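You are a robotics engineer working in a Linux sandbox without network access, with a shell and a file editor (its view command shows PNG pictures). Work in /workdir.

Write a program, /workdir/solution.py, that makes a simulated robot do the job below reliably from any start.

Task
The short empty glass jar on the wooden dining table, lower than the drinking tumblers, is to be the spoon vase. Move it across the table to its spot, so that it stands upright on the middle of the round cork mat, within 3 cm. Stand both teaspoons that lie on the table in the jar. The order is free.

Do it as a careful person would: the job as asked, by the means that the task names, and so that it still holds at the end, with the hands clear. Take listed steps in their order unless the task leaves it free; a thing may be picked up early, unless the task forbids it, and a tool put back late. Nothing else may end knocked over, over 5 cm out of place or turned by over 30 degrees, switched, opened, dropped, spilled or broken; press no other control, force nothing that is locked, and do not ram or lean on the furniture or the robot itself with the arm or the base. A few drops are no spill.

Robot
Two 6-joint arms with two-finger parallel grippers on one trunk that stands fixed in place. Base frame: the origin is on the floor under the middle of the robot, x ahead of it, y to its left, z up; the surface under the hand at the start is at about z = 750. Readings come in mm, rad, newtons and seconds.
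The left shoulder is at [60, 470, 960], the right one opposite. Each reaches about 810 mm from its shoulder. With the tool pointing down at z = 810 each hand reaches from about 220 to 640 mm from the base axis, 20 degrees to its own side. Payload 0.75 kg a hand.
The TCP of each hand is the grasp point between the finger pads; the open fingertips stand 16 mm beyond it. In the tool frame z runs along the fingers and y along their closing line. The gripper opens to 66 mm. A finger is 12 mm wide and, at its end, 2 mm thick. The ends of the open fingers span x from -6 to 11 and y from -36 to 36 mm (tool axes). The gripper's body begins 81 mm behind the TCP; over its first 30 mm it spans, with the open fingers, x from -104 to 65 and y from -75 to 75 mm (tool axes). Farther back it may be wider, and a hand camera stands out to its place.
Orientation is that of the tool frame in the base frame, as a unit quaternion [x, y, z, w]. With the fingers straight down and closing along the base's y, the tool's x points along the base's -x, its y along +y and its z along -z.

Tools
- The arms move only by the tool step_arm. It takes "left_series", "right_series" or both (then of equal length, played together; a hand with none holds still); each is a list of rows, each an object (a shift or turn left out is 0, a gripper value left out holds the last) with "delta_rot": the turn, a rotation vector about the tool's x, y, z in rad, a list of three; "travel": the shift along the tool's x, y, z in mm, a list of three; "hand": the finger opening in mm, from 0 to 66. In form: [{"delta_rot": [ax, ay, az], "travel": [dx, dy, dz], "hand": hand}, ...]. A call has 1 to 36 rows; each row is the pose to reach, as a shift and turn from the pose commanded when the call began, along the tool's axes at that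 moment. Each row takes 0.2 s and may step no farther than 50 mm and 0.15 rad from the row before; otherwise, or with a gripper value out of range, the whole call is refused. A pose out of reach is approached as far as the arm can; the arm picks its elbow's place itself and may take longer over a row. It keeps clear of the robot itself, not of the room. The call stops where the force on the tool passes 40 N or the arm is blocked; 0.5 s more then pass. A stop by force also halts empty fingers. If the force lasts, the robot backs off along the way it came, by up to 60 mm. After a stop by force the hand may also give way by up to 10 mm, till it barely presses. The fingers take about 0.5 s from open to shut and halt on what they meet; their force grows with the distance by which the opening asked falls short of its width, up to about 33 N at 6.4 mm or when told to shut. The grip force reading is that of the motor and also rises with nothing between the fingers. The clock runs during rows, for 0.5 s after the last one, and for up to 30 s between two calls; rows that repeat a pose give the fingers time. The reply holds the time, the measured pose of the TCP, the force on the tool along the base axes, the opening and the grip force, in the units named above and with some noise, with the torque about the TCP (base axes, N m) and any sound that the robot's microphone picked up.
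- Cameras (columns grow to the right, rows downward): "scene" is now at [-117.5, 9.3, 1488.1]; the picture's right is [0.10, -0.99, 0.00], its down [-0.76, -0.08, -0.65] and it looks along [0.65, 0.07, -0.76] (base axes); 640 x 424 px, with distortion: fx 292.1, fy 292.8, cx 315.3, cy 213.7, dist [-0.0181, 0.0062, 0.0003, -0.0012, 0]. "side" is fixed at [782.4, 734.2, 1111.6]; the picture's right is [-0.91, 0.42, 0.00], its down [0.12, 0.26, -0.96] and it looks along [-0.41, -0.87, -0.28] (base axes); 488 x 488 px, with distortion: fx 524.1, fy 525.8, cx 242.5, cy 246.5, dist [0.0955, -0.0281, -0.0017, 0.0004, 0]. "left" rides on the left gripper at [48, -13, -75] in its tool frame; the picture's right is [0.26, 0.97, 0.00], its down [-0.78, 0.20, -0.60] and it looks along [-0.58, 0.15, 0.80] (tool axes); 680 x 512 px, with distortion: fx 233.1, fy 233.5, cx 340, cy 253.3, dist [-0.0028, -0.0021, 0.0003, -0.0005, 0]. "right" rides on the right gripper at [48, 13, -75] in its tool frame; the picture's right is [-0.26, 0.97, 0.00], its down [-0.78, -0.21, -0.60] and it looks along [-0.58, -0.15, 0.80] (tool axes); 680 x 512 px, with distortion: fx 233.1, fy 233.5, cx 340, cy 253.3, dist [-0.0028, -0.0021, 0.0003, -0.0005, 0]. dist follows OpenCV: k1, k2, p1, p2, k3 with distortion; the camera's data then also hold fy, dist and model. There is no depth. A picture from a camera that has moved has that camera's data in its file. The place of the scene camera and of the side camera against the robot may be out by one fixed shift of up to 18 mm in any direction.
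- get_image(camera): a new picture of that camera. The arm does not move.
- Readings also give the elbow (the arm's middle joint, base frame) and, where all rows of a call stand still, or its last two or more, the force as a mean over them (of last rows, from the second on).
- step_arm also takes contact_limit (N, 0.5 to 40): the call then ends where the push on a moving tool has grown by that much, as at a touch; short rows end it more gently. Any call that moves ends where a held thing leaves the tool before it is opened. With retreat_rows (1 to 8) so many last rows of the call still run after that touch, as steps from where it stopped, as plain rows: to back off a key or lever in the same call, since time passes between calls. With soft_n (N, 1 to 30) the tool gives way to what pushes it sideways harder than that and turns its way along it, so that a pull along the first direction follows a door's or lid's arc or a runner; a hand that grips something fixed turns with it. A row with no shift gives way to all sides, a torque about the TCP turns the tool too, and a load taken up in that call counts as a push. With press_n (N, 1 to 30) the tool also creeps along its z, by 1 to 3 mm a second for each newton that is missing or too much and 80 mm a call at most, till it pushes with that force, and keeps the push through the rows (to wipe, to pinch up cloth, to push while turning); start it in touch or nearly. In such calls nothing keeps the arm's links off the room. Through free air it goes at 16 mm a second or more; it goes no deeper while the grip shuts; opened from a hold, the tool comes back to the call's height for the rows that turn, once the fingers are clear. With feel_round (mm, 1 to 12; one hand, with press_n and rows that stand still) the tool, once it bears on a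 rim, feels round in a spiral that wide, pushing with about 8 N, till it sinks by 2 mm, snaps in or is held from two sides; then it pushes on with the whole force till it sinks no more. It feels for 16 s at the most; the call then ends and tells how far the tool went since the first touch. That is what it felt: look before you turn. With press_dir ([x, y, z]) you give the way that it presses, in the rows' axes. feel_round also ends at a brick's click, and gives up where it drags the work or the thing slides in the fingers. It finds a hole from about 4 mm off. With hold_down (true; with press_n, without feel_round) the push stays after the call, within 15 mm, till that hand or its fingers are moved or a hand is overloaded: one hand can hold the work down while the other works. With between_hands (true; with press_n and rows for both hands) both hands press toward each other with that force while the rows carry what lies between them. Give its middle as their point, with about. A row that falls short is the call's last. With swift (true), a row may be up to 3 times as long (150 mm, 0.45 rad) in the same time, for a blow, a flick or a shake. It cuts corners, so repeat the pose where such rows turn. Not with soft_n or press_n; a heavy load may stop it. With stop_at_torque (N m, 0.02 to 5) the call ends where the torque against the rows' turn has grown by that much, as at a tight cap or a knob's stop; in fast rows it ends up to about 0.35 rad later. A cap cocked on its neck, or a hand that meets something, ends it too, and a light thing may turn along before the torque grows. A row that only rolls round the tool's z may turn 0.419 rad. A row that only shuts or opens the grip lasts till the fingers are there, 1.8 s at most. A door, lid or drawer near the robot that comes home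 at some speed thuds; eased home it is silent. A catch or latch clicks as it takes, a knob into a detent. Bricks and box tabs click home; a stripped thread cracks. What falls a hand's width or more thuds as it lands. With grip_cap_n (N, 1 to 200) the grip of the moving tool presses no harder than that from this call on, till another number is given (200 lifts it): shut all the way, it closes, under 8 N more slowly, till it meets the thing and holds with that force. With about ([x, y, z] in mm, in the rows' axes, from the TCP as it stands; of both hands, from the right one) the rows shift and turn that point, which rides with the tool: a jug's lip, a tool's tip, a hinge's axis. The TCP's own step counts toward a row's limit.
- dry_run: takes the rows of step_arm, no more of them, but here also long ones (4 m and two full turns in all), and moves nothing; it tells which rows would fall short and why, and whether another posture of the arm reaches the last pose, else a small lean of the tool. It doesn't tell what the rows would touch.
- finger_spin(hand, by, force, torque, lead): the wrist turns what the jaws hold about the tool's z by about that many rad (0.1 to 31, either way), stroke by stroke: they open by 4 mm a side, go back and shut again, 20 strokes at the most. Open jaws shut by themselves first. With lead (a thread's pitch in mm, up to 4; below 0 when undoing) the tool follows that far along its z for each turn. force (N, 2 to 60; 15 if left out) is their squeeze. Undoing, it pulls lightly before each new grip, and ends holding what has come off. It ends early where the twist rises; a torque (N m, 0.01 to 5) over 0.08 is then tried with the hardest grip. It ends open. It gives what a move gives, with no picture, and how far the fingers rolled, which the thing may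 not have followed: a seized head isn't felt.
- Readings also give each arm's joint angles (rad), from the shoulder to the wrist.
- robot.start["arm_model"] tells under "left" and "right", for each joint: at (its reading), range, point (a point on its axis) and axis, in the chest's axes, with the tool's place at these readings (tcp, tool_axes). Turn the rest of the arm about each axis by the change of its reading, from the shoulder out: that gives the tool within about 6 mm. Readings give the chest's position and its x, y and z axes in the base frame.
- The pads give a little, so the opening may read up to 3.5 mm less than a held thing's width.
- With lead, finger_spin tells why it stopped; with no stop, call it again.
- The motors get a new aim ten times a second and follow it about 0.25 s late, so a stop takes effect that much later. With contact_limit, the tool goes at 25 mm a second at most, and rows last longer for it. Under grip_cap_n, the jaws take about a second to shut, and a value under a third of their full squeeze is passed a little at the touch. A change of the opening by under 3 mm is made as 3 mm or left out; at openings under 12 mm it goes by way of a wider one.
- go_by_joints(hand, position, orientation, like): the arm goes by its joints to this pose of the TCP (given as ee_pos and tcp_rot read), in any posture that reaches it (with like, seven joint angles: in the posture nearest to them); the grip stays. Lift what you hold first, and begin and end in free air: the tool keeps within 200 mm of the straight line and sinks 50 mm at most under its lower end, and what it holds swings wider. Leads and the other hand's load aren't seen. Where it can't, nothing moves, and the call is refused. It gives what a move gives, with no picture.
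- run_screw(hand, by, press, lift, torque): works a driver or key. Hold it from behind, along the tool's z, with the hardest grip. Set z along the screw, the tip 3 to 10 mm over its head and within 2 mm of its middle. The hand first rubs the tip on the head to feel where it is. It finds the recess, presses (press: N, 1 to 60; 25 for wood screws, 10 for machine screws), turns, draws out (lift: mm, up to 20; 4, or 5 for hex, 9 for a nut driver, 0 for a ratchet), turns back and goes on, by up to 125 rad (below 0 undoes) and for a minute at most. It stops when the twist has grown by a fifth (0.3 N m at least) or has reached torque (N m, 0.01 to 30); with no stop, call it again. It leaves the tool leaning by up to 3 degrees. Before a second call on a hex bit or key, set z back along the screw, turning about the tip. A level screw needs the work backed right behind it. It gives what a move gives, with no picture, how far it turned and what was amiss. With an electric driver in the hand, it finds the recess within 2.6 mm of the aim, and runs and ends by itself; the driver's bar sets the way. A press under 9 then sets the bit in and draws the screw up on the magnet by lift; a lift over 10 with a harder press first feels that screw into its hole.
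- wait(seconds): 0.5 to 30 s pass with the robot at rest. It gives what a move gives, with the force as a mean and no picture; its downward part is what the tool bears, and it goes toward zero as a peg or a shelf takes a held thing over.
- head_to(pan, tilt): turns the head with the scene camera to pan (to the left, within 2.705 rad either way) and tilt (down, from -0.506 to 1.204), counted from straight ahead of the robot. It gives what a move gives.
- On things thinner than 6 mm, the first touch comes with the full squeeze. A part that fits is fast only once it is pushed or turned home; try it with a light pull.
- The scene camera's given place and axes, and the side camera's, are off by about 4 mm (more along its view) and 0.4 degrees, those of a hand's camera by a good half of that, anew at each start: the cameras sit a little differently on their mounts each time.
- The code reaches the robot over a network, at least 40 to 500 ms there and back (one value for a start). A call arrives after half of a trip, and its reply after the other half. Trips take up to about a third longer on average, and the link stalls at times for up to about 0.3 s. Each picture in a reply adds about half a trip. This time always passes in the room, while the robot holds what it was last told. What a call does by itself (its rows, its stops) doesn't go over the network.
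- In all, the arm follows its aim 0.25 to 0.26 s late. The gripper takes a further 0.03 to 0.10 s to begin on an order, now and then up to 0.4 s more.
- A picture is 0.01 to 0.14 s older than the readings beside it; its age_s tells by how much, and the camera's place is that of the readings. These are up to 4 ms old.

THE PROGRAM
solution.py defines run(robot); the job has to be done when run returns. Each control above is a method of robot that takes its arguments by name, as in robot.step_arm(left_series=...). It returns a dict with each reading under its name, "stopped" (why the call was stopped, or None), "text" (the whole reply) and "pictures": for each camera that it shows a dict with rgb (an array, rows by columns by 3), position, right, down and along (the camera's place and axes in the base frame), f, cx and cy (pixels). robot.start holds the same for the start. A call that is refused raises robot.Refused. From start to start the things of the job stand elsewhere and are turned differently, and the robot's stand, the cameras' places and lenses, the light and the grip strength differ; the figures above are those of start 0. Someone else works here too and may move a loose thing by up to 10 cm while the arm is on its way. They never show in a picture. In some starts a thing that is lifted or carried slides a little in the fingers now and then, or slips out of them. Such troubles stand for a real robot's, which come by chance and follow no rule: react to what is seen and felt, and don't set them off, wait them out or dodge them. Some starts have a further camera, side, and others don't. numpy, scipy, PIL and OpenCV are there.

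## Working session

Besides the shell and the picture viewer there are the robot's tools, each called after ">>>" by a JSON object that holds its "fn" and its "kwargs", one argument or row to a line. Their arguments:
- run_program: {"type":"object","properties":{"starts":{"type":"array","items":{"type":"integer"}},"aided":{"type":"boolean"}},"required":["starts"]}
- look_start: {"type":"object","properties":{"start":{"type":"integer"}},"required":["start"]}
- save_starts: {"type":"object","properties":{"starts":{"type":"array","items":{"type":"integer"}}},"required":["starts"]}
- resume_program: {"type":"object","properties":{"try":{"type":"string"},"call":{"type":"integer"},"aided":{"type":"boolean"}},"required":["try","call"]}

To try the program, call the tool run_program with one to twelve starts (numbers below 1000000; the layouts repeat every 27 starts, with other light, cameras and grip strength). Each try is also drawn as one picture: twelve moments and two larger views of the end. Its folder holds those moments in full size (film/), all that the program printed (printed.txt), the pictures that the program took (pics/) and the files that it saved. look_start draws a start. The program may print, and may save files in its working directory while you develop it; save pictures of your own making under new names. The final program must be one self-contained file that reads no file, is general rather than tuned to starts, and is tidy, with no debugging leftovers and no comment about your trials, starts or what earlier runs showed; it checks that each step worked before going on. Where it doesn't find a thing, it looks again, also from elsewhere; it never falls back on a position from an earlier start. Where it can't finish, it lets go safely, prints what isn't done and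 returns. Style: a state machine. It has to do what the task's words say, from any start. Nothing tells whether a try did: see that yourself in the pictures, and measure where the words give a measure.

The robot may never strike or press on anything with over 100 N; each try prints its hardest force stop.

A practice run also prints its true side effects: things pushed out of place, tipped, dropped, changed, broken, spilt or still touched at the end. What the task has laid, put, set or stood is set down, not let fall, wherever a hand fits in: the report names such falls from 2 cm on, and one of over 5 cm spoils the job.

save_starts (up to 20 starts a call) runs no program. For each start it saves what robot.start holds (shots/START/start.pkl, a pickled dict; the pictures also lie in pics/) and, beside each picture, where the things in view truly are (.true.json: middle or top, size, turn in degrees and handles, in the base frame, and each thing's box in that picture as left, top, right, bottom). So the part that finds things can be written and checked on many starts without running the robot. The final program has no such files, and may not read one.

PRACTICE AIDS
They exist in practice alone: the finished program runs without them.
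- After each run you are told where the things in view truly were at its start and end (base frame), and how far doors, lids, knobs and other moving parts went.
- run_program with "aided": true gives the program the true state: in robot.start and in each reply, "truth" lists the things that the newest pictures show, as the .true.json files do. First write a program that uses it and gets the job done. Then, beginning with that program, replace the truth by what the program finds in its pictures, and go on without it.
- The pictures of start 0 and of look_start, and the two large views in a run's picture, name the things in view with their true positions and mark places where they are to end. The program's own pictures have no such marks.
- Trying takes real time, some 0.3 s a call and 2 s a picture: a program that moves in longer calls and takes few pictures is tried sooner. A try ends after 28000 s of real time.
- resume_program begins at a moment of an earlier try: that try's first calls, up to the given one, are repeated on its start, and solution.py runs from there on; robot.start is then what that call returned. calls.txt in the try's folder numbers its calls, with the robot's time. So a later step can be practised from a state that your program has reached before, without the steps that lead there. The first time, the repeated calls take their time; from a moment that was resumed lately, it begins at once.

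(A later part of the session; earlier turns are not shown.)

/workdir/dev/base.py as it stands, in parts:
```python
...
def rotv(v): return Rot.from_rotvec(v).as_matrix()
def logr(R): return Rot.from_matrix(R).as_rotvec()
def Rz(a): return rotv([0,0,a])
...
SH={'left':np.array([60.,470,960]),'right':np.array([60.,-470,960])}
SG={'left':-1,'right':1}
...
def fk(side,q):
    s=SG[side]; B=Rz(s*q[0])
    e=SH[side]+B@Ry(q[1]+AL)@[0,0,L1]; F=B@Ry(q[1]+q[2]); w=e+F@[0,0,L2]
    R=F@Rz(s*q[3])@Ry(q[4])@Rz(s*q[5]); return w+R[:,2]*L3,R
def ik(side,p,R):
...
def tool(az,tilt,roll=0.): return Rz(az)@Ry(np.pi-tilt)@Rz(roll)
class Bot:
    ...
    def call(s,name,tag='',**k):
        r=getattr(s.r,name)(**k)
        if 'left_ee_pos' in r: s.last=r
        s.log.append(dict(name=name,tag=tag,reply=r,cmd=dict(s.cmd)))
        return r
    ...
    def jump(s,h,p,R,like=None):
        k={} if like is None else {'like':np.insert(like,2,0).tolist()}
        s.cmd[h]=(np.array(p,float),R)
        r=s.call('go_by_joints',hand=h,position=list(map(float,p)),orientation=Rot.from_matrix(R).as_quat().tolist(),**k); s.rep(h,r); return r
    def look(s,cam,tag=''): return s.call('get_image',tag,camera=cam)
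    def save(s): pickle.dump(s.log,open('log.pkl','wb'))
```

```bash
cd /workdir; ls runs/003_start2 runs/003_start2/*/; head -c 7000 runs/003_start2/printed.txt; cat runs/003_start2/calls.txt | head -12
```

```text
runs/003_start2:
calls.txt
film
film.png
log.pkl
pics
printed.txt
solution.py

runs/003_start2/film/:
00_0s.png
01_5s.png
02_7s.png
03_7s.png
04_12s.png
05_12s.png
06_18s.png
07_24s.png
08_30s.png
09_30s.png
10_36s.png
11_36s.png

runs/003_start2/pics/:
000_left.json
000_left.png
000_right.json
000_right.png
000_scene.json
000_scene.png
000_side.json
000_side.png
007_scene.json
007_scene.png
009_right.json
009_right.png
011_right.json
011_right.png
013_right.json
013_right.png
016_right.json
016_right.png
017_scene.json
017_scene.png
018_side.json
018_side.png
020_left.json
020_left.png
022_left.json
022_left.png
024_left.json
024_left.png
027_left.json
027_left.png
029_left.json
029_left.png
031_left.json
031_left.png
/workdir/runs/003_start2 ['.link', 'solution.py', 'printed.txt', 'pics'] True
[{'name': 'empty jelly jar', 'centre': [468.0, -442.0, 794.0], 'size': [68.0, 66.0, 88.0], 'yaw': -74.0, 'tilt': 0, 'foot_top_z': [750.0, 838.0]}, {'name': 'cork trivet', 'centre': [436.0, -15.0, 756.0], 'size': [150.0, 150.0, 12.0], 'yaw': 168.0, 'tilt': 0, 'foot_top_z': [750.0, 762.0]}, {'name': '
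(array([ 290.514,   -8.671, 1021.598]), array([[-1.   ,  0.001, -0.007],
       [ 0.001,  1.   ,  0.014],
       [ 0.007,  0.014, -1.   ]])) (array([ 290.2,   -8.9, 1021.4]), array([[-1.   ,  0.002, -0.006],
       [ 0.002,  1.   ,  0.014],
       [ 0.006,  0.014, -1.   ]]))
t=0.8 right cmd [ 360.2 -312.8 1124.6] err [ 0.1  0.1 -0.1] [0. 0. 0.] F [4.8, 2.3, 5.8] w 65.9 0.0 None
dict_keys(['stopped', 'text', 't', 'left_ee_pos', 'left_tcp_rot', 'left_contact_force', 'left_mean force', 'left_torque', 'left_grip_width', 'left_finger_force', 'left_joint angles', 'left_elbow', 'right_ee_pos', 'right_tcp_rot', 'right_contact_force', 'right_mean force', 'right_torque', 'right_grip_width', 'right_finger_force', 'right_joint angles', 'right_elbow', "right joints allow a turn about the tool's z of", 'chest position', 'chest axes', 'head pan, tilt', 'truth', 'pictures']) []
t: 0.8
left_ee_pos: [290.1, -9.0, 1021.5]
left_tcp_rot: [0.001, 1.0, 0.007, -0.003]
left_contact_force: [-6.0, 12.3, -6.6]
left_mean force: [-4.55, 10.05, -4.95]
left_torque: [-0.03, -0.13, 0.06]
left_grip_width: 65.9
left_finger_force: 0.0
left_joint angles: [1.122, 0.731, 0.0, 0.578, 0.002, 1.848, 1.121]
left_elbow: [165.9, 248.9, 1142.9]
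right_ee_pos: [360.3, -312.7, 1124.5]
right_tcp_rot: [-0.002, 1.0, -0.003, -0.003]
right_contact_force: [4.8, 2.3, 5.8]
right_mean force: [3.82, 2.0, 4.7]
right_torque: [-0.14, 0.34, -0.02]
right_grip_width: 65.9
right_finger_force: 0.0
right_joint angles: [0.483, -0.04, 0.0, 1.403, -0.002, 1.789, 0.478]
right_elbow: [102.1, -447.8, 1262.0]
right joints allow a turn about the tool's z of: [2.443, -3.491]
chest position: [-0.1, -0.2, 960.1]
chest axes: [[1.0, 0.0, 0.0], [0.0, 1.0, 0.0], [0.0, 0.0, 1.0]]
head pan, tilt: [0.01, 1.047]
{'stopped': None, 'text': 'right hand would fall short: row 1 (row 1: joint 5 at its end (1 is at the shoulder); short by 545.0 mm and 0.0 rad; no clear posture reaches the last pose from here)', 'right hand would fall short': 'row 1 (row 1: joint 5 at its end (1 is at the shoulder); short by 545.0 mm and 0.0 rad; no clear posture reaches the last pose from here)', 'truth': [{'name': 'empty jelly jar', 'centre': [468.0, -442.0, 794.0], 'size': [68.0, 66.0, 88.0], 'yaw': -74.0, 'tilt': 0, 'foot_top_z': [750.0, 838.0]}, {'name': 'cork trivet', 'centre': [436.0, -15.0, 756.0], 'size': [150.0, 150.0, 12.0], 'yaw': 168.0, 'tilt': 0, 'foot_top_z': [750.0, 762.0]}, {'name': 'teaspoon', 'centre': [407.0, 240.0, 753.0], 'size': [144.0, 29.0, 7.0], 'yaw': -32.0, 'tilt': 0, 'foot_top_z': [750.0, 757.0]}, {'name': 'teaspoon', 'centre': [386.0, -208.0, 753.0], 'size': [144.0, 29.0, 7.0], 'yaw': 157.0, 'tilt': 0, 'foot_top_z': [750.0, 757.0]}, {'name': 'salt shaker', 'centre': [518.0, -320.0, 792.0], 'size': [44.0, 44.0, 85.0], 'yaw': 90.0, 'tilt': 0, 'foot_top_z': [750.0, 835.0]}, {'name': 'pepper shaker', 'centre': [518.0, -260.0, 792.0], 'size': [44.0, 44.0, 85.0], 'yaw': 90.0, 'tilt': 0, 'foot_top_z': [750.0, 835.0]}], 'pictures': {}}
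t=3.4 left cmd [ 330.  500. 1000.] err [ 0.8 -0.9 -5.9] [-0.3  1.4 -0. ] F [13.2, -0.1, 4.6] w 65.9 0.2 None
t=5.3 right cmd [ 330. -620. 1000.] err [ 1.4  0.9 -8.5] [1.  1.7 0. ] F [13.6, -7.3, 2.1] w 65.9 0.1 None
[0.16, 0.28, -0.04]
right_grip_width: 65.9
right_finger_force: 0.1
right_joint angles: [-0.504, -0.112, 0.0, 1.932, 0.0, 1.356, -0.504]
right_elbow: [82.2, -481.9, 1264.8]
chest position: [-0.1, -0.2, 960.1]
chest axes: [[1.0, 0.0, 0.0], [0.0, 1.0, 0.0], [0.0, 0.0, 1.0]]
head pan, tilt: [0.0, 0.852]
dict_keys(['stopped', 'text', 'taken', 'truth', 'pictures'])
taken
t=8.1 right cmd [ 399.6 -446.7 1025.9] err [ 1.3 -1.3 -9.8] [-0.   2.  -0.3] F [14.9, 0.3, 3.7] w 65.9 0.0 None
t=9.7 right cmd [ 426.9 -444.8  950.7] err [-0.9 -0.2  1. ] [ 0.   0.2 -0.2] F [1.4, -1.5, 6.8] w 65.9 0.1 None
t=10.9 right cmd [ 447.5 -443.4  894.4] err [-1.4 -0.4 -0.8] [-0.1  0.4 -0.3] F [2.1, 0.2, 6.7] w 65.9 0.1 None
t=12.1 right cmd [ 457.7 -442.7  866.2] err [-3.3 -0.8 -2.3] [-0.1  0.7 -0.3] F [-2.6, -0.8, 5.3] w 65.9 0.2 None
t=14.2 left cmd [407. 240. 903.] err [-4.5  4.7 -5. ] [0.6 0.9 0.1] F [-13.8, 8.7, -0.6] w 65.9 0.1 None
t=15.7 left cmd [407. 240. 833.] err [-1.2  1.1 -2.1] [0.2 0.2 0.1] F [3.4, -1.0, 5.2] w 65.9 0.1 None
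t=16.8 left cmd [407. 240. 793.] err [-1.2  0.8 -0.3] [0.2 0.2 0.1] F [4.4, -2.2, 4.5] w 65.9 0.2 None
t=18.4 left cmd [407. 240. 793.] err [-1.7  1.1 -1.7] [0.2 0.3 0.1] F [-1.1, -0.3, 4.1] w 40.0 0.0 None
t=20.0 left cmd [407. 240. 793.] err [-1.5  1.9 -2.3] [ 0.4  0.2 -0. ] F [2.5, -0.1, 4.3] w 20.0 0.1 None
t=21.5 left cmd [407. 240. 793.] err [-2.4  1.2 -2.5] [ 0.1  0.4 -0.2] F [-2.8, 0.9, 4.6] w 0.0 19.4 None
t=22.5 left cmd [409. 240. 793.] err [-4.1  2.7 -3.3] [ 0.3  0.6 -0. ] F [-9.8, 6.6, 2.2] w 0.0 19.2 None
t=23.4 left cmd [411. 240. 793.] err [-5.6  2.5 -4.2] [ 0.4  0.8 -0. ] F [-14.0, 8.0, 3.6] w 0.0 19.6 None
t=24.1 left cmd [413. 240. 793.] err [-5.8  1.7 -5. ] [ 0.4  0.8 -0. ] F [-15.0, 7.4, 2.5] w 0.0 19.7 None
t=25.0 left cmd [411. 240. 793.] err [-3.6  1.6 -4.9] [ 0.4  0.8 -0. ] F [-7.4, 4.2, 2.2] w 0.0 19.7 None
t=25.8 left cmd [409. 240. 793.] err [-1.6  1.6 -5. ] [ 0.4  0.8 -0. ] F [2.0, -1.2, 3.6] w 0.0 19.8 None
t=26.6 left cmd [407. 240. 793.] err [-0.3  2.  -5.7] [ 0.5  0.9 -0. ] F [8.2, -3.3, 3.4] w 0.0 19.6 None
t=27.4 left cmd [407. 242. 793.] err [-2.7  1.8 -8. ] [ 0.5  1.  -0. ] F [9.4, -5.9, 0.0] w 0.0 19.5 None
t=28.2 left cmd [407. 244. 793.] err [-4.2  0.8 -9.3] [ 0.6  1.1 -0. ] F [10.3, -7.4, -1.8] w 0.0 19.8 None
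t=29.1 left cmd [407. 246. 793.] err [ -5.1   1.2 -10.6] [ 0.8  1.4 -0. ] F [11.3, -7.3, -3.8] w 0.0 19.3 None
t=29.9 left cmd [407. 244. 793.] err [ -5.1   3.4 -10.7] [ 0.8  1.4 -0. ] F [5.4, -2.1, -2.1] w 0.0 19.4 None
t=30.7 left cmd [407. 242. 793.] err [ -5.1   5.4 -10.6] [ 0.8  1.4 -0. ] F [-1.9, 0.9, -2.8] w 0.0 19.6 None
t=31.5 left cmd [407. 240. 793.] err [ -5.6   6.5 -10.5] [ 0.7  1.3 -0. ] F [-7.3, 6.4, -1.0] w 0.0 19.3 None
t=32.3 left cmd [407. 240. 795.] err [ -5.6   5.5 -12.3] [ 0.7  1.3 -0. ] F [-7.7, 6.0, -3.0] w 0.0 20.3 None
t=33.1 left cmd [407. 240. 797.] err [ -6.1   5.9 -13.8] [ 0.9  1.5 -0. ] F [-6.6, 5.5, -3.9] w 0.0 19.4 None
t=34.0 left cmd [407. 240. 799.] err [ -6.8   5.8 -15.1] [ 1.1  1.8 -0. ] F [-5.9, 4.6, -6.1] w 0.0 19.6 None
t=34.8 left cmd [407. 240. 797.] err [ -7.1   5.  -13. ] [ 1.1  1.7 -0. ] F [-4.8, 3.9, -3.7] w 0.0 19.2 None
t=35.6 left cmd [407. 240. 795.] err [ -6.7   4.7 -10.8] [ 1.1  1.6 -0.2] F [-0.2, 0.5, -1.8] w 0.0 19.2 None
t=36.4 left cmd [407. 240. 793.] err [-5.9  3.8 -8.6] [ 0.9  1.3 -0. ] F [-2.8, 2.4, -0.4] w 0.0 20.0 None
1 0.8 s step_arm
2 0.9 s dry_run
3 3.4 s go_by_joints
4 5.3 s go_by_joints
5 6.5 s head_to
6 6.6 s get_image
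7 8.1 s go_by_joints
8 8.2 s get_image
9 9.7 s step_arm
10 9.8 s get_image
11 10.9 s step_arm
12 11.1 s get_image
```

```bash
cd /workdir; cat > /tmp/t.py <<'E'
import sys; sys.path.insert(0,'dev')
from base import *
L=pickle.load(open('runs/003_start2/log.pkl','rb'))
def jac(h,q):
    p,R=fk(h,q); J=np.zeros((6,6))
    for i in range(6):
        d=q.copy(); d[i]+=1e-5; p2,R2=fk(h,d); J[:3,i]=(p2-p)/1e-5/1000; J[3:,i]=logr(R2@R.T)/1e-5
    return J
for e in L:
    r=e['reply']
    if 'left_ee_pos' not in r: continue
    for h in ('left',):
        q=np.delete(r[h+'_joint angles'],2); qc=min(ik(h,*e['cmd'][h]),key=lambda a:np.abs(a-q).sum())
        tau=jac(h,q).T@np.r_[r[h+'_contact_force'],r[h+'_torque']]
        print(r['t'],e['cmd'][h][0].round(),((q-qc)*1000).round(0),tau.round(2))
E
python3 /tmp/t.py
python3 -c "
import cv2,numpy as np
d='runs/003_start2/pics/'
im=[cv2.imread(d+n+'.png') for n in ('009_right','011_right','013_right','016_right')]
cv2.imwrite('v/a.jpg',np.vstack([np.hstack(im[:2]),np.hstack(im[2:])]),[1,92])
im=[cv2.imread(d+n+'.png') for n in ('020_left','022_left','027_left','031_left')]
cv2.imwrite('v/b.jpg',np.vstack([np.hstack(im[:2]),np.hstack(im[2:])]),[1,92])
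"
```

```text
0.8 [ 290.   -9. 1021.] [-1.  0. -1.  3.  1.  0.] [-0.02  2.58  3.48 -0.1   2.63  0.06]
3.4 [ 330.  500. 1000.] [ 3. 24. -3.  2.  3.  3.] [ 0.39 -0.38 -4.45  0.35 -2.17  0.02]
5.3 [ 330.  500. 1000.] [ 1. 22.  0.  2.  3.  1.] [ 0.07 -0.24 -4.24  0.18 -2.2   0.07]
6.5 [ 330.  500. 1000.] [ 1. 22.  2.  2.  3.  1.] [ 0.51 -0.1  -3.71  0.46 -1.93  0.05]
8.1 [ 330.  500. 1000.] [ 1. 22.  2.  2.  3.  1.] [-0.02 -0.01 -3.01  0.14 -1.61  0.12]
9.7 [ 330.  500. 1000.] [ 1. 22.  3.  2.  2.  1.] [ 0.24  0.32 -2.75  0.3  -1.76  0.08]
10.9 [ 330.  500. 1000.] [ 1. 21.  3.  2.  2.  1.] [ 0.36  0.2  -2.81  0.33 -1.72  0.04]
12.1 [ 330.  500. 1000.] [ 1. 21.  3.  2.  2.  1.] [ 0.22  0.25 -2.53  0.23 -1.59  0.02]
14.2 [407. 240. 903.] [-2.  1. 19.  0.  2. -3.] [ 0.16  1.67  5.97  0.04  3.66 -0.02]
15.7 [407. 240. 833.] [-0.  2.  4.  0. -1. -3.] [-0.41 -2.24 -2.18 -0.1  -0.32 -0.02]
16.8 [407. 240. 793.] [-0. -0.  2.  0.  4. -1.] [-0.28 -2.29 -2.56 -0.01 -0.58  0.03]
18.4 [407. 240. 793.] [-0.  1.  3.  0.  0. -1.] [ 0.35 -1.86 -0.88  0.13 -0.13  0.01]
20.0 [407. 240. 793.] [-0.  3.  5. -3.  0.  3.] [-0.59 -1.82 -1.48 -0.11 -0.1   0.05]
21.5 [407. 240. 793.] [-0.  3.  5.  3.  0. -6.] [ 0.38 -1.53  0.04 -0.04  0.47 -0.05]
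22.5 [409. 240. 793.] [-2.  1. 13.  3. -1. -5.] [-0.02  0.71  3.91 -0.1   1.97 -0.03]
23.4 [411. 240. 793.] [ 1.  4. 14.  3.  0. -5.] [ 0.45  0.87  5.33  0.08  2.82 -0.03]
24.1 [413. 240. 793.] [ 2.  4. 12.  3.  1. -2.] [ 0.87  1.39  5.74  0.2   2.9  -0.03]
25.0 [411. 240. 793.] [-1.  9.  4.  3.  4. -5.] [ 0.29  0.24  2.65 -0.02  1.41 -0.06]
25.8 [409. 240. 793.] [-4. 13. -4.  3.  8. -7.] [ 0.03 -1.6  -1.43 -0.15 -0.16 -0.07]
26.6 [407. 240. 793.] [ -4.  19.  -7.   3.   7. -10.] [-0.63 -2.49 -3.83 -0.39 -1.3  -0.1 ]
27.4 [407. 242. 793.] [-0. 21. -2.  3.  3. -6.] [-0.18 -1.53 -4.1   0.1  -1.8   0.08]
28.2 [407. 244. 793.] [ 4. 22. -0.  3.  3. -2.] [ 0.13 -1.16 -4.46  0.22 -2.2   0.08]
29.1 [407. 246. 793.] [ 3. 25.  2.  3.  2.  1.] [-0.12 -0.45 -4.33  0.12 -2.32  0.1 ]
29.9 [407. 244. 793.] [-1. 22.  7.  2. -0. -3.] [-0.54  0.04 -1.7  -0.09 -0.96  0.06]
30.7 [407. 242. 793.] [-5. 19. 11.  2. -2. -7.] [0.05 1.43 1.35 0.12 0.32 0.06]
31.5 [407. 240. 793.] [ -6.  17.  16.   2.  -5. -10.] [-0.57  1.99  4.02 -0.14  1.79  0.02]
32.3 [407. 240. 795.] [ -4.  21.  15.   2. -10.  -8.] [-0.38  2.53  4.2  -0.    1.51  0.06]
33.1 [407. 240. 797.] [-4. 25. 14.  2. -8. -8.] [-0.48  2.72  3.92 -0.03  1.3   0.08]
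34.0 [407. 240. 799.] [-4. 30. 13.  2. -4. -8.] [-0.24  3.41  3.93 -0.04  1.06 -0.  ]
34.8 [407. 240. 797.] [-0. 25. 11.  2.  1. -4.] [-0.25  2.61  3.3  -0.04  1.22  0.01]
35.6 [407. 240. 795.] [-0. 21. 10.  2.  4. -4.] [-0.17  1.21  0.95  0.04  0.47  0.05]
36.4 [407. 240. 793.] [-0. 17.  9.  2.  4. -4.] [-0.21  1.22  1.99 -0.03  1.14  0.03]
```

View /workdir/v/a.jpg

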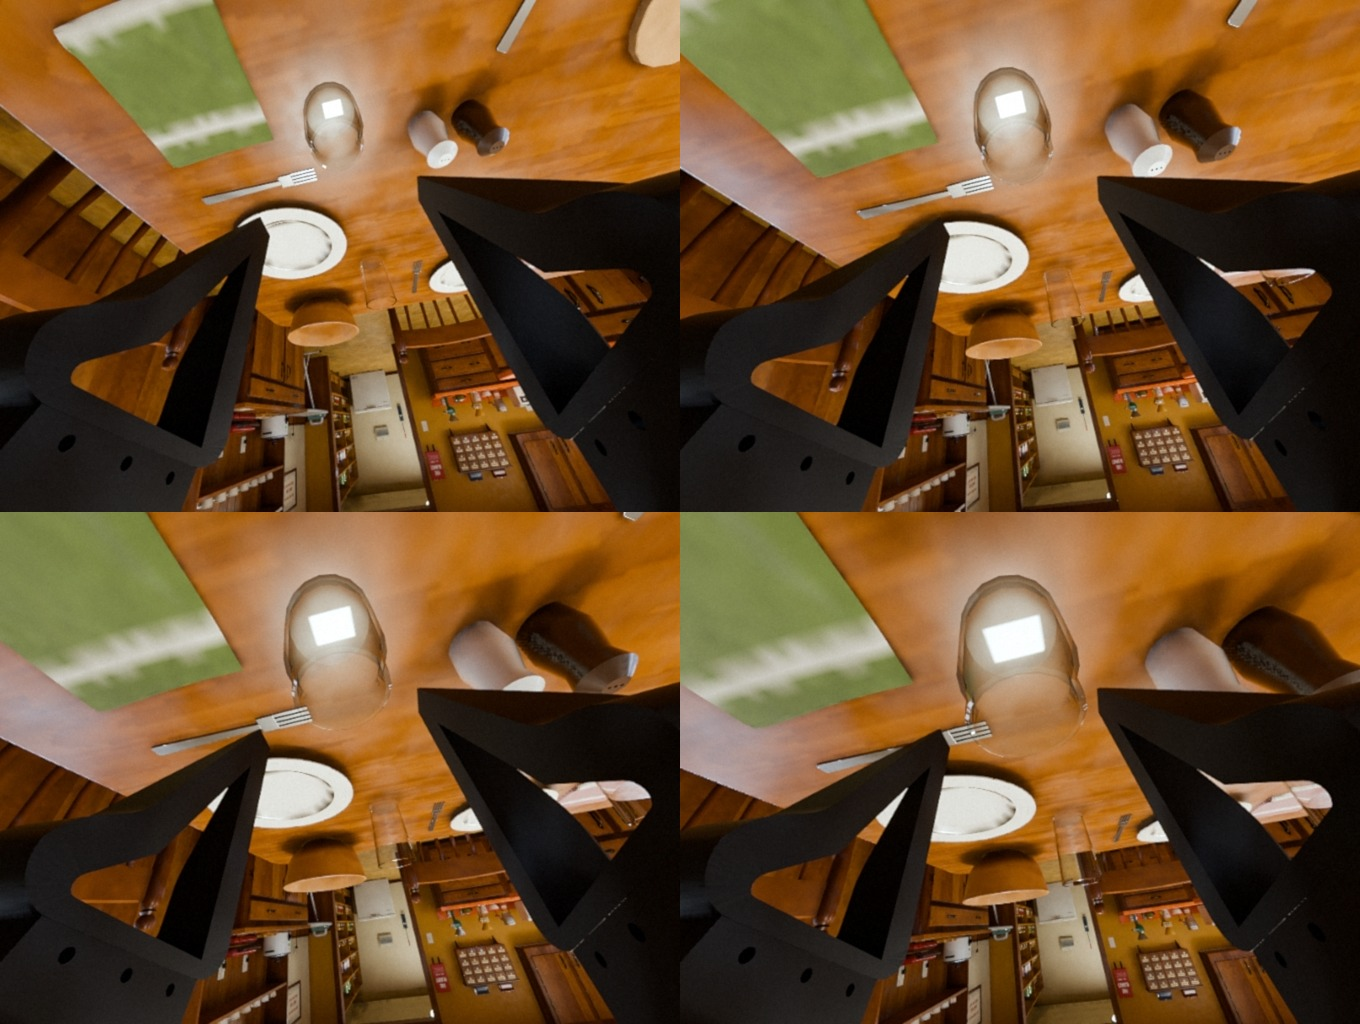

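View /workdir/v/b.jpg

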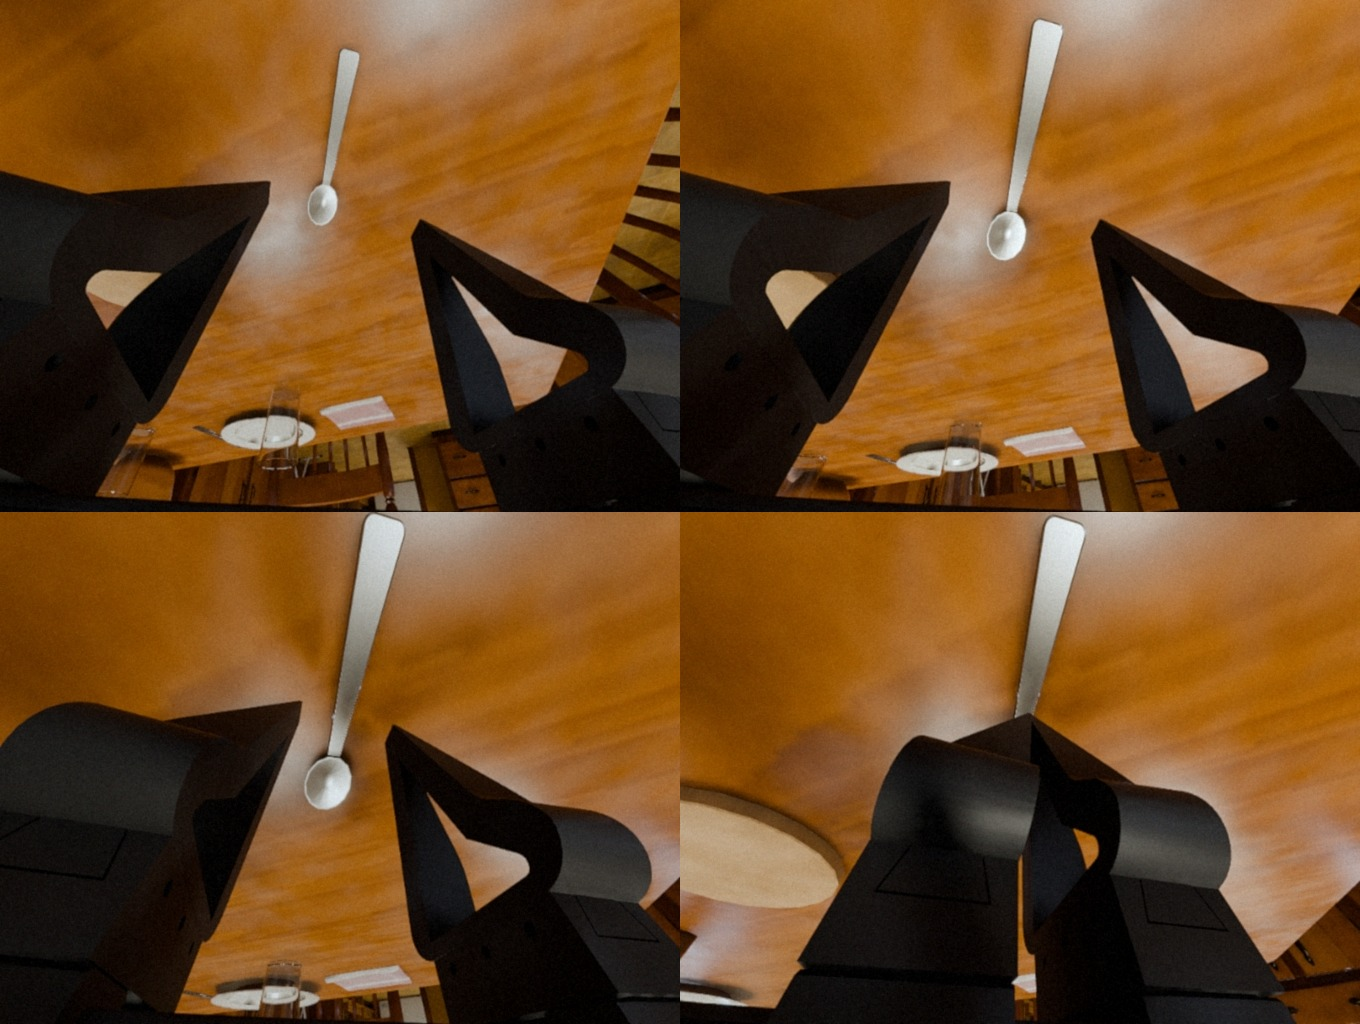

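```bash
cd /workdir; cat > dev/cam.py <<'E'
import numpy as np, cv2
from base import *
class Cam:
    def __init__(s,p):
        s.rgb=p['rgb']; s.c=np.array(p['position'],float); M=np.array([p['right'],p['down'],p['along']],float).T
        u,_,v=np.linalg.svd(M); s.R=u@v; s.f=np.array([p['f'],p.get('fy',p['f'])]); s.o=np.array([p['cx'],p['cy']]); s.d=np.array(p.get('dist',[0]*5),float)
    def moved(s,x,about=None):
        import copy; c=copy.copy(s); D=rotv(x[3:]); c.R=D@s.R
        a=s.c if about is None else about
        c.c=a+D@(s.c-a)+x[:3]; return c
    def proj(s,P):
        v=(np.asarray(P,float)-s.c)@s.R; x=v[...,0]/v[...,2]; y=v[...,1]/v[...,2]; r=x*x+y*y; k1,k2,p1,p2,k3=s.d
        g=1+r*(k1+r*(k2+r*k3))
        return np.stack([x*g+2*p1*x*y+p2*(r+2*x*x),y*g+p1*(r+2*y*y)+2*p2*x*y],-1)*s.f+s.o
    def ray(s,uv):
        uv=np.asarray(uv,float); K=np.array([[s.f[0],0,s.o[0]],[0,s.f[1],s.o[1]],[0,0,1]])
        n=cv2.undistortPoints(uv.reshape(-1,1,2),K,s.d).reshape(uv.shape)
        return np.concatenate([n,np.ones(n.shape[:-1]+(1,))],-1)@s.R.T
    def onplane(s,uv,z):
        r=s.ray(uv); return s.c+r*((z-s.c[2])/r[...,2])[...,None]
E
cat > /tmp/t.py <<'E'
import sys,json; sys.path.insert(0,'dev')
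from cam import *
from scipy.optimize import least_squares
def corners(t):
    c=np.array(t['centre']); h=np.array(t['size'])/2
    return c+(np.array([[i,j,k] for i in(-1,1) for j in(-1,1) for k in(-1,1)])*h)@Rz(np.radians(t['yaw'])).T
def pts(t):
    c=np.array(t['centre']); a=np.linspace(0,6.283,60); h=np.array(t['size'])/2
    if 'triv' in t['name']: return np.vstack([c+np.c_[75*np.cos(a),75*np.sin(a),0*a+z] for z in(-6,6)])
    if 'jar' in t['name']: return np.vstack([c+np.c_[r*np.cos(a),r*np.sin(a),0*a+z] for r,z in((31,-44),(33.5,-40),(33.5,18),(28,30),(28,44))])
    if 'spoon' in t['name']: return c+np.vstack([np.c_[51+21*np.cos(a),14.5*np.sin(a),0*a+3],[[-72,7,0],[-72,-7,0],[-72,7,-3],[-72,-7,-3]]])@Rz(np.radians(t['yaw'])).T
for s in range(0,30,2):
    st=pickle.load(open(f'shots/{s}/start.pkl','rb'))
    for n in('left','right','scene'):
        cam=Cam(st['pictures'][n]); T=[t for t in json.load(open(f'shots/{s}/pics/000_{n}.true.json'))['things'] if 'box' in t and pts(t) is not None] if 1 else 0
E
sed -i "s/if 'box' in t and pts(t)/if 'box' in t and 'size' in t and pts(t)/" /tmp/t.py
cat >> /tmp/t.py <<'E'
        if len(T)<3: continue
        about=np.array(st[n+'_ee_pos']) if n!='scene' else None
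        def res(x):
            c=cam.moved(x*[1,1,1,.01745,.01745,.01745],about); o=[]
            for t in T:
                u=c.proj(pts(t)); o+=list(np.r_[u.min(0),u.max(0)]-t['box'])
            return np.r_[o,x[:3]/30]
        r=least_squares(res,np.zeros(6),loss='soft_l1')
        print(s,n,len(T),r.x.round(1),'rms',np.sqrt(np.mean(r.fun**2)).round(2), 'q',np.round(st.get(n+'_joint angles',[0]),2)[:2])
E
python3 /tmp/t.py
```

```text
0 left 3 [-10.   -2.5  -5.7  -1.3   0.2   1.6] rms 1.02 q [1.08 0.51]
0 right 3 [ -1.2 -60.6  24.3   8.    3.2   4.2] rms 2.91 q [0.86 0.05]
0 scene 4 [ -0.1   9.  -14.4  -0.7  -0.   -0.6] rms 0.48 q [0]
2 left 4 [-34.6  30.2   0.8  -4.   -9.9  -2.8] rms 13.09 q [1.12 0.73]
2 right 4 [121.2 -43.9 -26.5   7.8  20.3   0.2] rms 8.54 q [ 0.48 -0.04]
2 scene 4 [ -6.5  -3.2 -16.7  -0.1  -0.6   0. ] rms 0.44 q [0]
4 left 4 [-16.6   1.3  -5.4  -3.   -3.1  -0.3] rms 12.73 q [0.99 0.76]
4 right 3 [-17.8   4.2   5.5  -1.1  -0.7  -2.5] rms 1.96 q [ 0.29 -0.22]
4 scene 4 [ 3.1 -7.  -1.2 -0.  -0.1  0. ] rms 0.33 q [0]
6 right 4 [ 6.9 -2.3  4.5 -2.3  0.2  3.1] rms 4.86 q [ 0.26 -0.26]
6 scene 4 [-15.5  -1.5 -13.7  -0.7  -0.7  -0.1] rms 0.37 q [0]
8 left 4 [-13.9 -32.2  13.3   4.2  -1.2   1.2] rms 10.59 q [0.95 0.52]
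8 right 3 [ 23.1 -42.4  34.7   5.8   3.9   9. ] rms 1.86 q [0.86 0.01]
8 scene 4 [11.3  0.2 -7.2  0.1  0.7 -0.1] rms 0.35 q [0]
10 left 3 [15.  37.4 16.  -5.2  2.  -1.2] rms 7.31 q [1.11 0.65]
10 right 4 [  1.1 -13.4 -12.2   2.1  -2.9  -3.2] rms 17.83 q [ 0.2  -0.24]
10 scene 4 [ 7.3 -5.8 -4.1 -0.3 -0.1 -0.5] rms 0.33 q [0]
12 left 3 [-13.   13.8   1.3  -2.2   0.7  -1.5] rms 1.48 q [1.13 0.82]
12 right 4 [ 3.3 -2.3 -9.3  2.1  0.1  3.6] rms 5.74 q [ 0.24 -0.35]
12 scene 4 [-2.3  4.6 -9.3 -0.5 -1.2 -0.2] rms 0.36 q [0]
14 left 3 [-14.4 -10.    1.5   1.9  -3.8   3.6] rms 3.61 q [0.96 0.56]
14 right 4 [-13.2  -9.2 -14.2   1.9  -0.8   1.9] rms 15.65 q [ 0.66 -0.07]
14 scene 4 [-6.5 -1.7 -6.9  0.3 -0.1  0.1] rms 0.19 q [0]
16 left 4 [-91.2  44.5  -2.8  -3.4 -14.4   3.3] rms 10.83 q [0.98 0.7 ]
16 right 4 [-4.7 -3.2 -3.7 -0.6  0.4 -2.4] rms 6.12 q [0.86 0.01]
16 scene 4 [ -4.3 -11.7  -9.8   0.6   0.   -0.1] rms 0.33 q [0]
18 left 4 [-18.   11.    2.3   1.3  -8.5  -1. ] rms 10.08 q [0.99 0.79]
18 right 4 [ 57.1 -24.2 -22.    7.2   7.8  -2.4] rms 24.02 q [ 0.51 -0.02]
18 scene 4 [-6.8 -6.6 -9.6  0.5  0.1 -0.4] rms 0.36 q [0]
20 left 3 [ 65.2 -44.7 106.9   3.2  18.4   7.4] rms 11.17 q [1.08 0.48]
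20 right 3 [ -1.7 -11.3   1.1   3.6   3.2  -0.4] rms 19.82 q [0.73 0.22]
20 scene 4 [ 0.9 11.   0.9 -0.1  0.1 -0.3] rms 0.3 q [0]
22 left 4 [-3.5 -7.4 20.  -2.1  2.6  0.1] rms 8.6 q [0.98 0.7 ]
22 right 4 [ 44.3  -8.1 -11.4   1.3  11.2   3.6] rms 19.28 q [0.34 0.05]
22 scene 4 [ 5.3 -7.6 -4.8  0.1  0.6  0.1] rms 0.27 q [0]
24 left 4 [ 7.8 55.5 -9.1 -6.5 -2.   0.3] rms 9.96 q [0.96 0.55]
24 right 4 [-4.1  5.3 -0.2  0.9 -1.5 -0.6] rms 2.68 q [ 0.55 -0.22]
24 scene 4 [-1.   5.  -9.7 -0.2 -0.1 -0.6] rms 0.38 q [0]
26 left 3 [ 5.3 -0.3  3.8  0.3  1.8 -2. ] rms 0.22 q [1.06 0.37]
26 right 4 [-42.6 -25.4 -30.    0.9 -12.6  -1.8] rms 8.26 q [ 0.68 -0.01]
26 scene 4 [-4.4 -9.1 -7.1  0.4 -0.3  0.1] rms 0.31 q [0]
28 left 4 [-6.3  6.7 -9.6  4.  -3.5  1.1] rms 11.84 q [0.97 0.64]
28 scene 4 [ 1.3 -3.4 -5.3  0.3 -0.1  0.1] rms 0.54 q [0]
```

```bash
cd /workdir; python3 -c "
import cv2,numpy as np
d='runs/003_start2/pics/'
a=cv2.imread(d+'016_right.png')[40:270,240:440]; a=cv2.resize(a,None,fx=4,fy=4,interpolation=cv2.INTER_CUBIC)
b=cv2.imread(d+'018_side.png'); print(b.shape)
b=cv2.resize(b,(920,920),interpolation=cv2.INTER_CUBIC)
cv2.imwrite('v/a.jpg',np.hstack([a,b]),[1,92])
"
```

```text
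(488, 488, 3)
```

View /workdir/v/a.jpg

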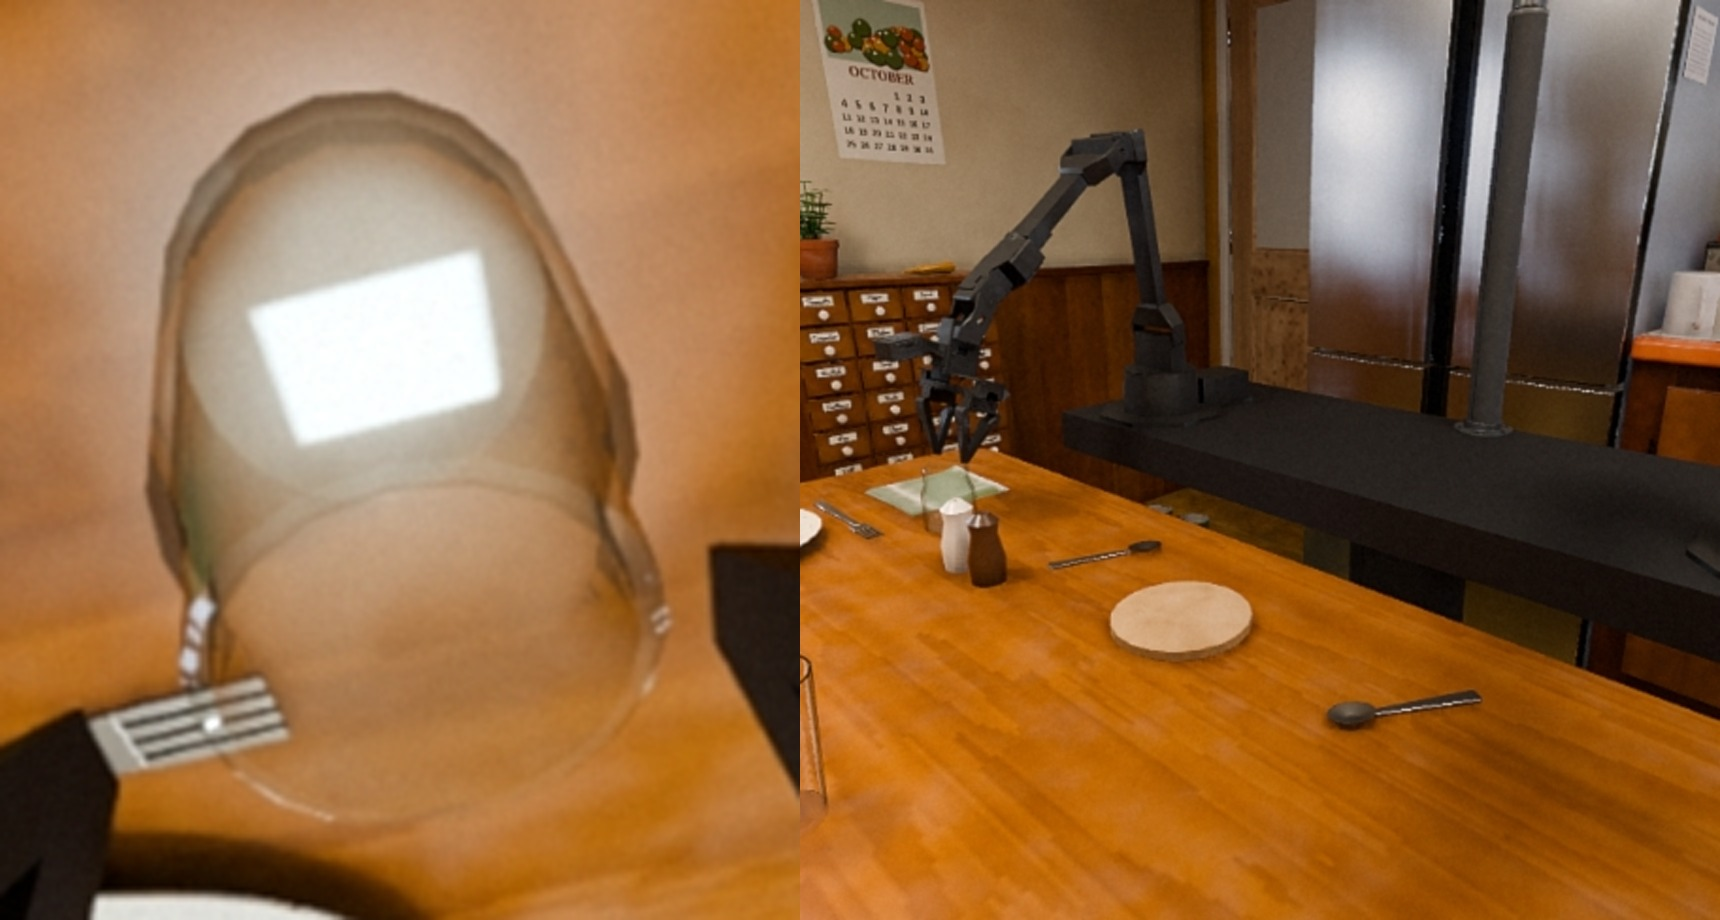

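```bash
cd /workdir; cat dev/base.py > solution.py; cat >> solution.py <<'E'
def run(robot):
    b=Bot(robot); things=robot.start['truth']
    b.log.append(dict(name='start',tag='',reply=robot.start,cmd=dict(b.cmd)))
    jar=[np.array(t['centre']) for t in things if 'jar' in t['name']][0]
    mat=[np.array(t['centre']) for t in things if 'triv' in t['name']][0]
    sp=sorted([t for t in things if 'spoon' in t['name']],key=lambda t:t['centre'][1])
    def park(h): b.jump(h,[250,-SG[h]*660,1000],tool(-SG[h]*0.6,0))
    def view(h,tgt,dist,daz,tilt,roll,tag,camaim=True):
        d=tgt-SH[h]; R=tool(np.arctan2(d[1],d[0])+daz,tilt,roll)
        a=R@np.array([-0.15,0,0.99]); c=tgt-a*dist; p=c-R@[48,0,-75]
        qs=ik(h,p,R)
        if not qs or p[2]<880 or (p+R@[-104,0,-81])[2]<880 or (p+R@[65,0,-81])[2]<880: print('skip',tag,dist,daz,tilt,roll); return
        q=min(qs,key=lambda q:abs(q[3]))
        try: b.jump(h,p,R,q)
        except robot.Refused as e: print(e); return
        b.look(h,tag); b.log[-1]['state']=b.last
    park('left'); park('right')
    b.call('head_to',pan=0,tilt=0.85); b.look('scene','survey'); b.look('side','survey')
    for h in('right','left'):
        for dist,daz,tilt,roll in((300,0,0,0),(300,0,0.4,0),(300,0,0.4,1.5),(300,0,0.4,2.9),(300,0,0.4,-1.5),(300,0,0.7,0),(300,0.5,0.7,0),(300,-0.5,0.7,0),(230,0,0.5,0),(300,0,1.0,0)):
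            view(h,mat,dist,daz,tilt,roll,'mat')
        s=sp[h=='left']; c=np.array(s['centre'])
        view(h,c,260,0,0.2,0,'spoon')
        if h=='right':
            for dist,daz,tilt,roll in((330,0,0.3,0),(250,0,0.5,0),(200,0,0.5,0),(250,0,0.9,0),(250,0.6,0.9,0)):
                view(h,jar,dist,daz,tilt,roll,'jar')
        park(h)
    b.save()
E
```

```text
(no output)
```

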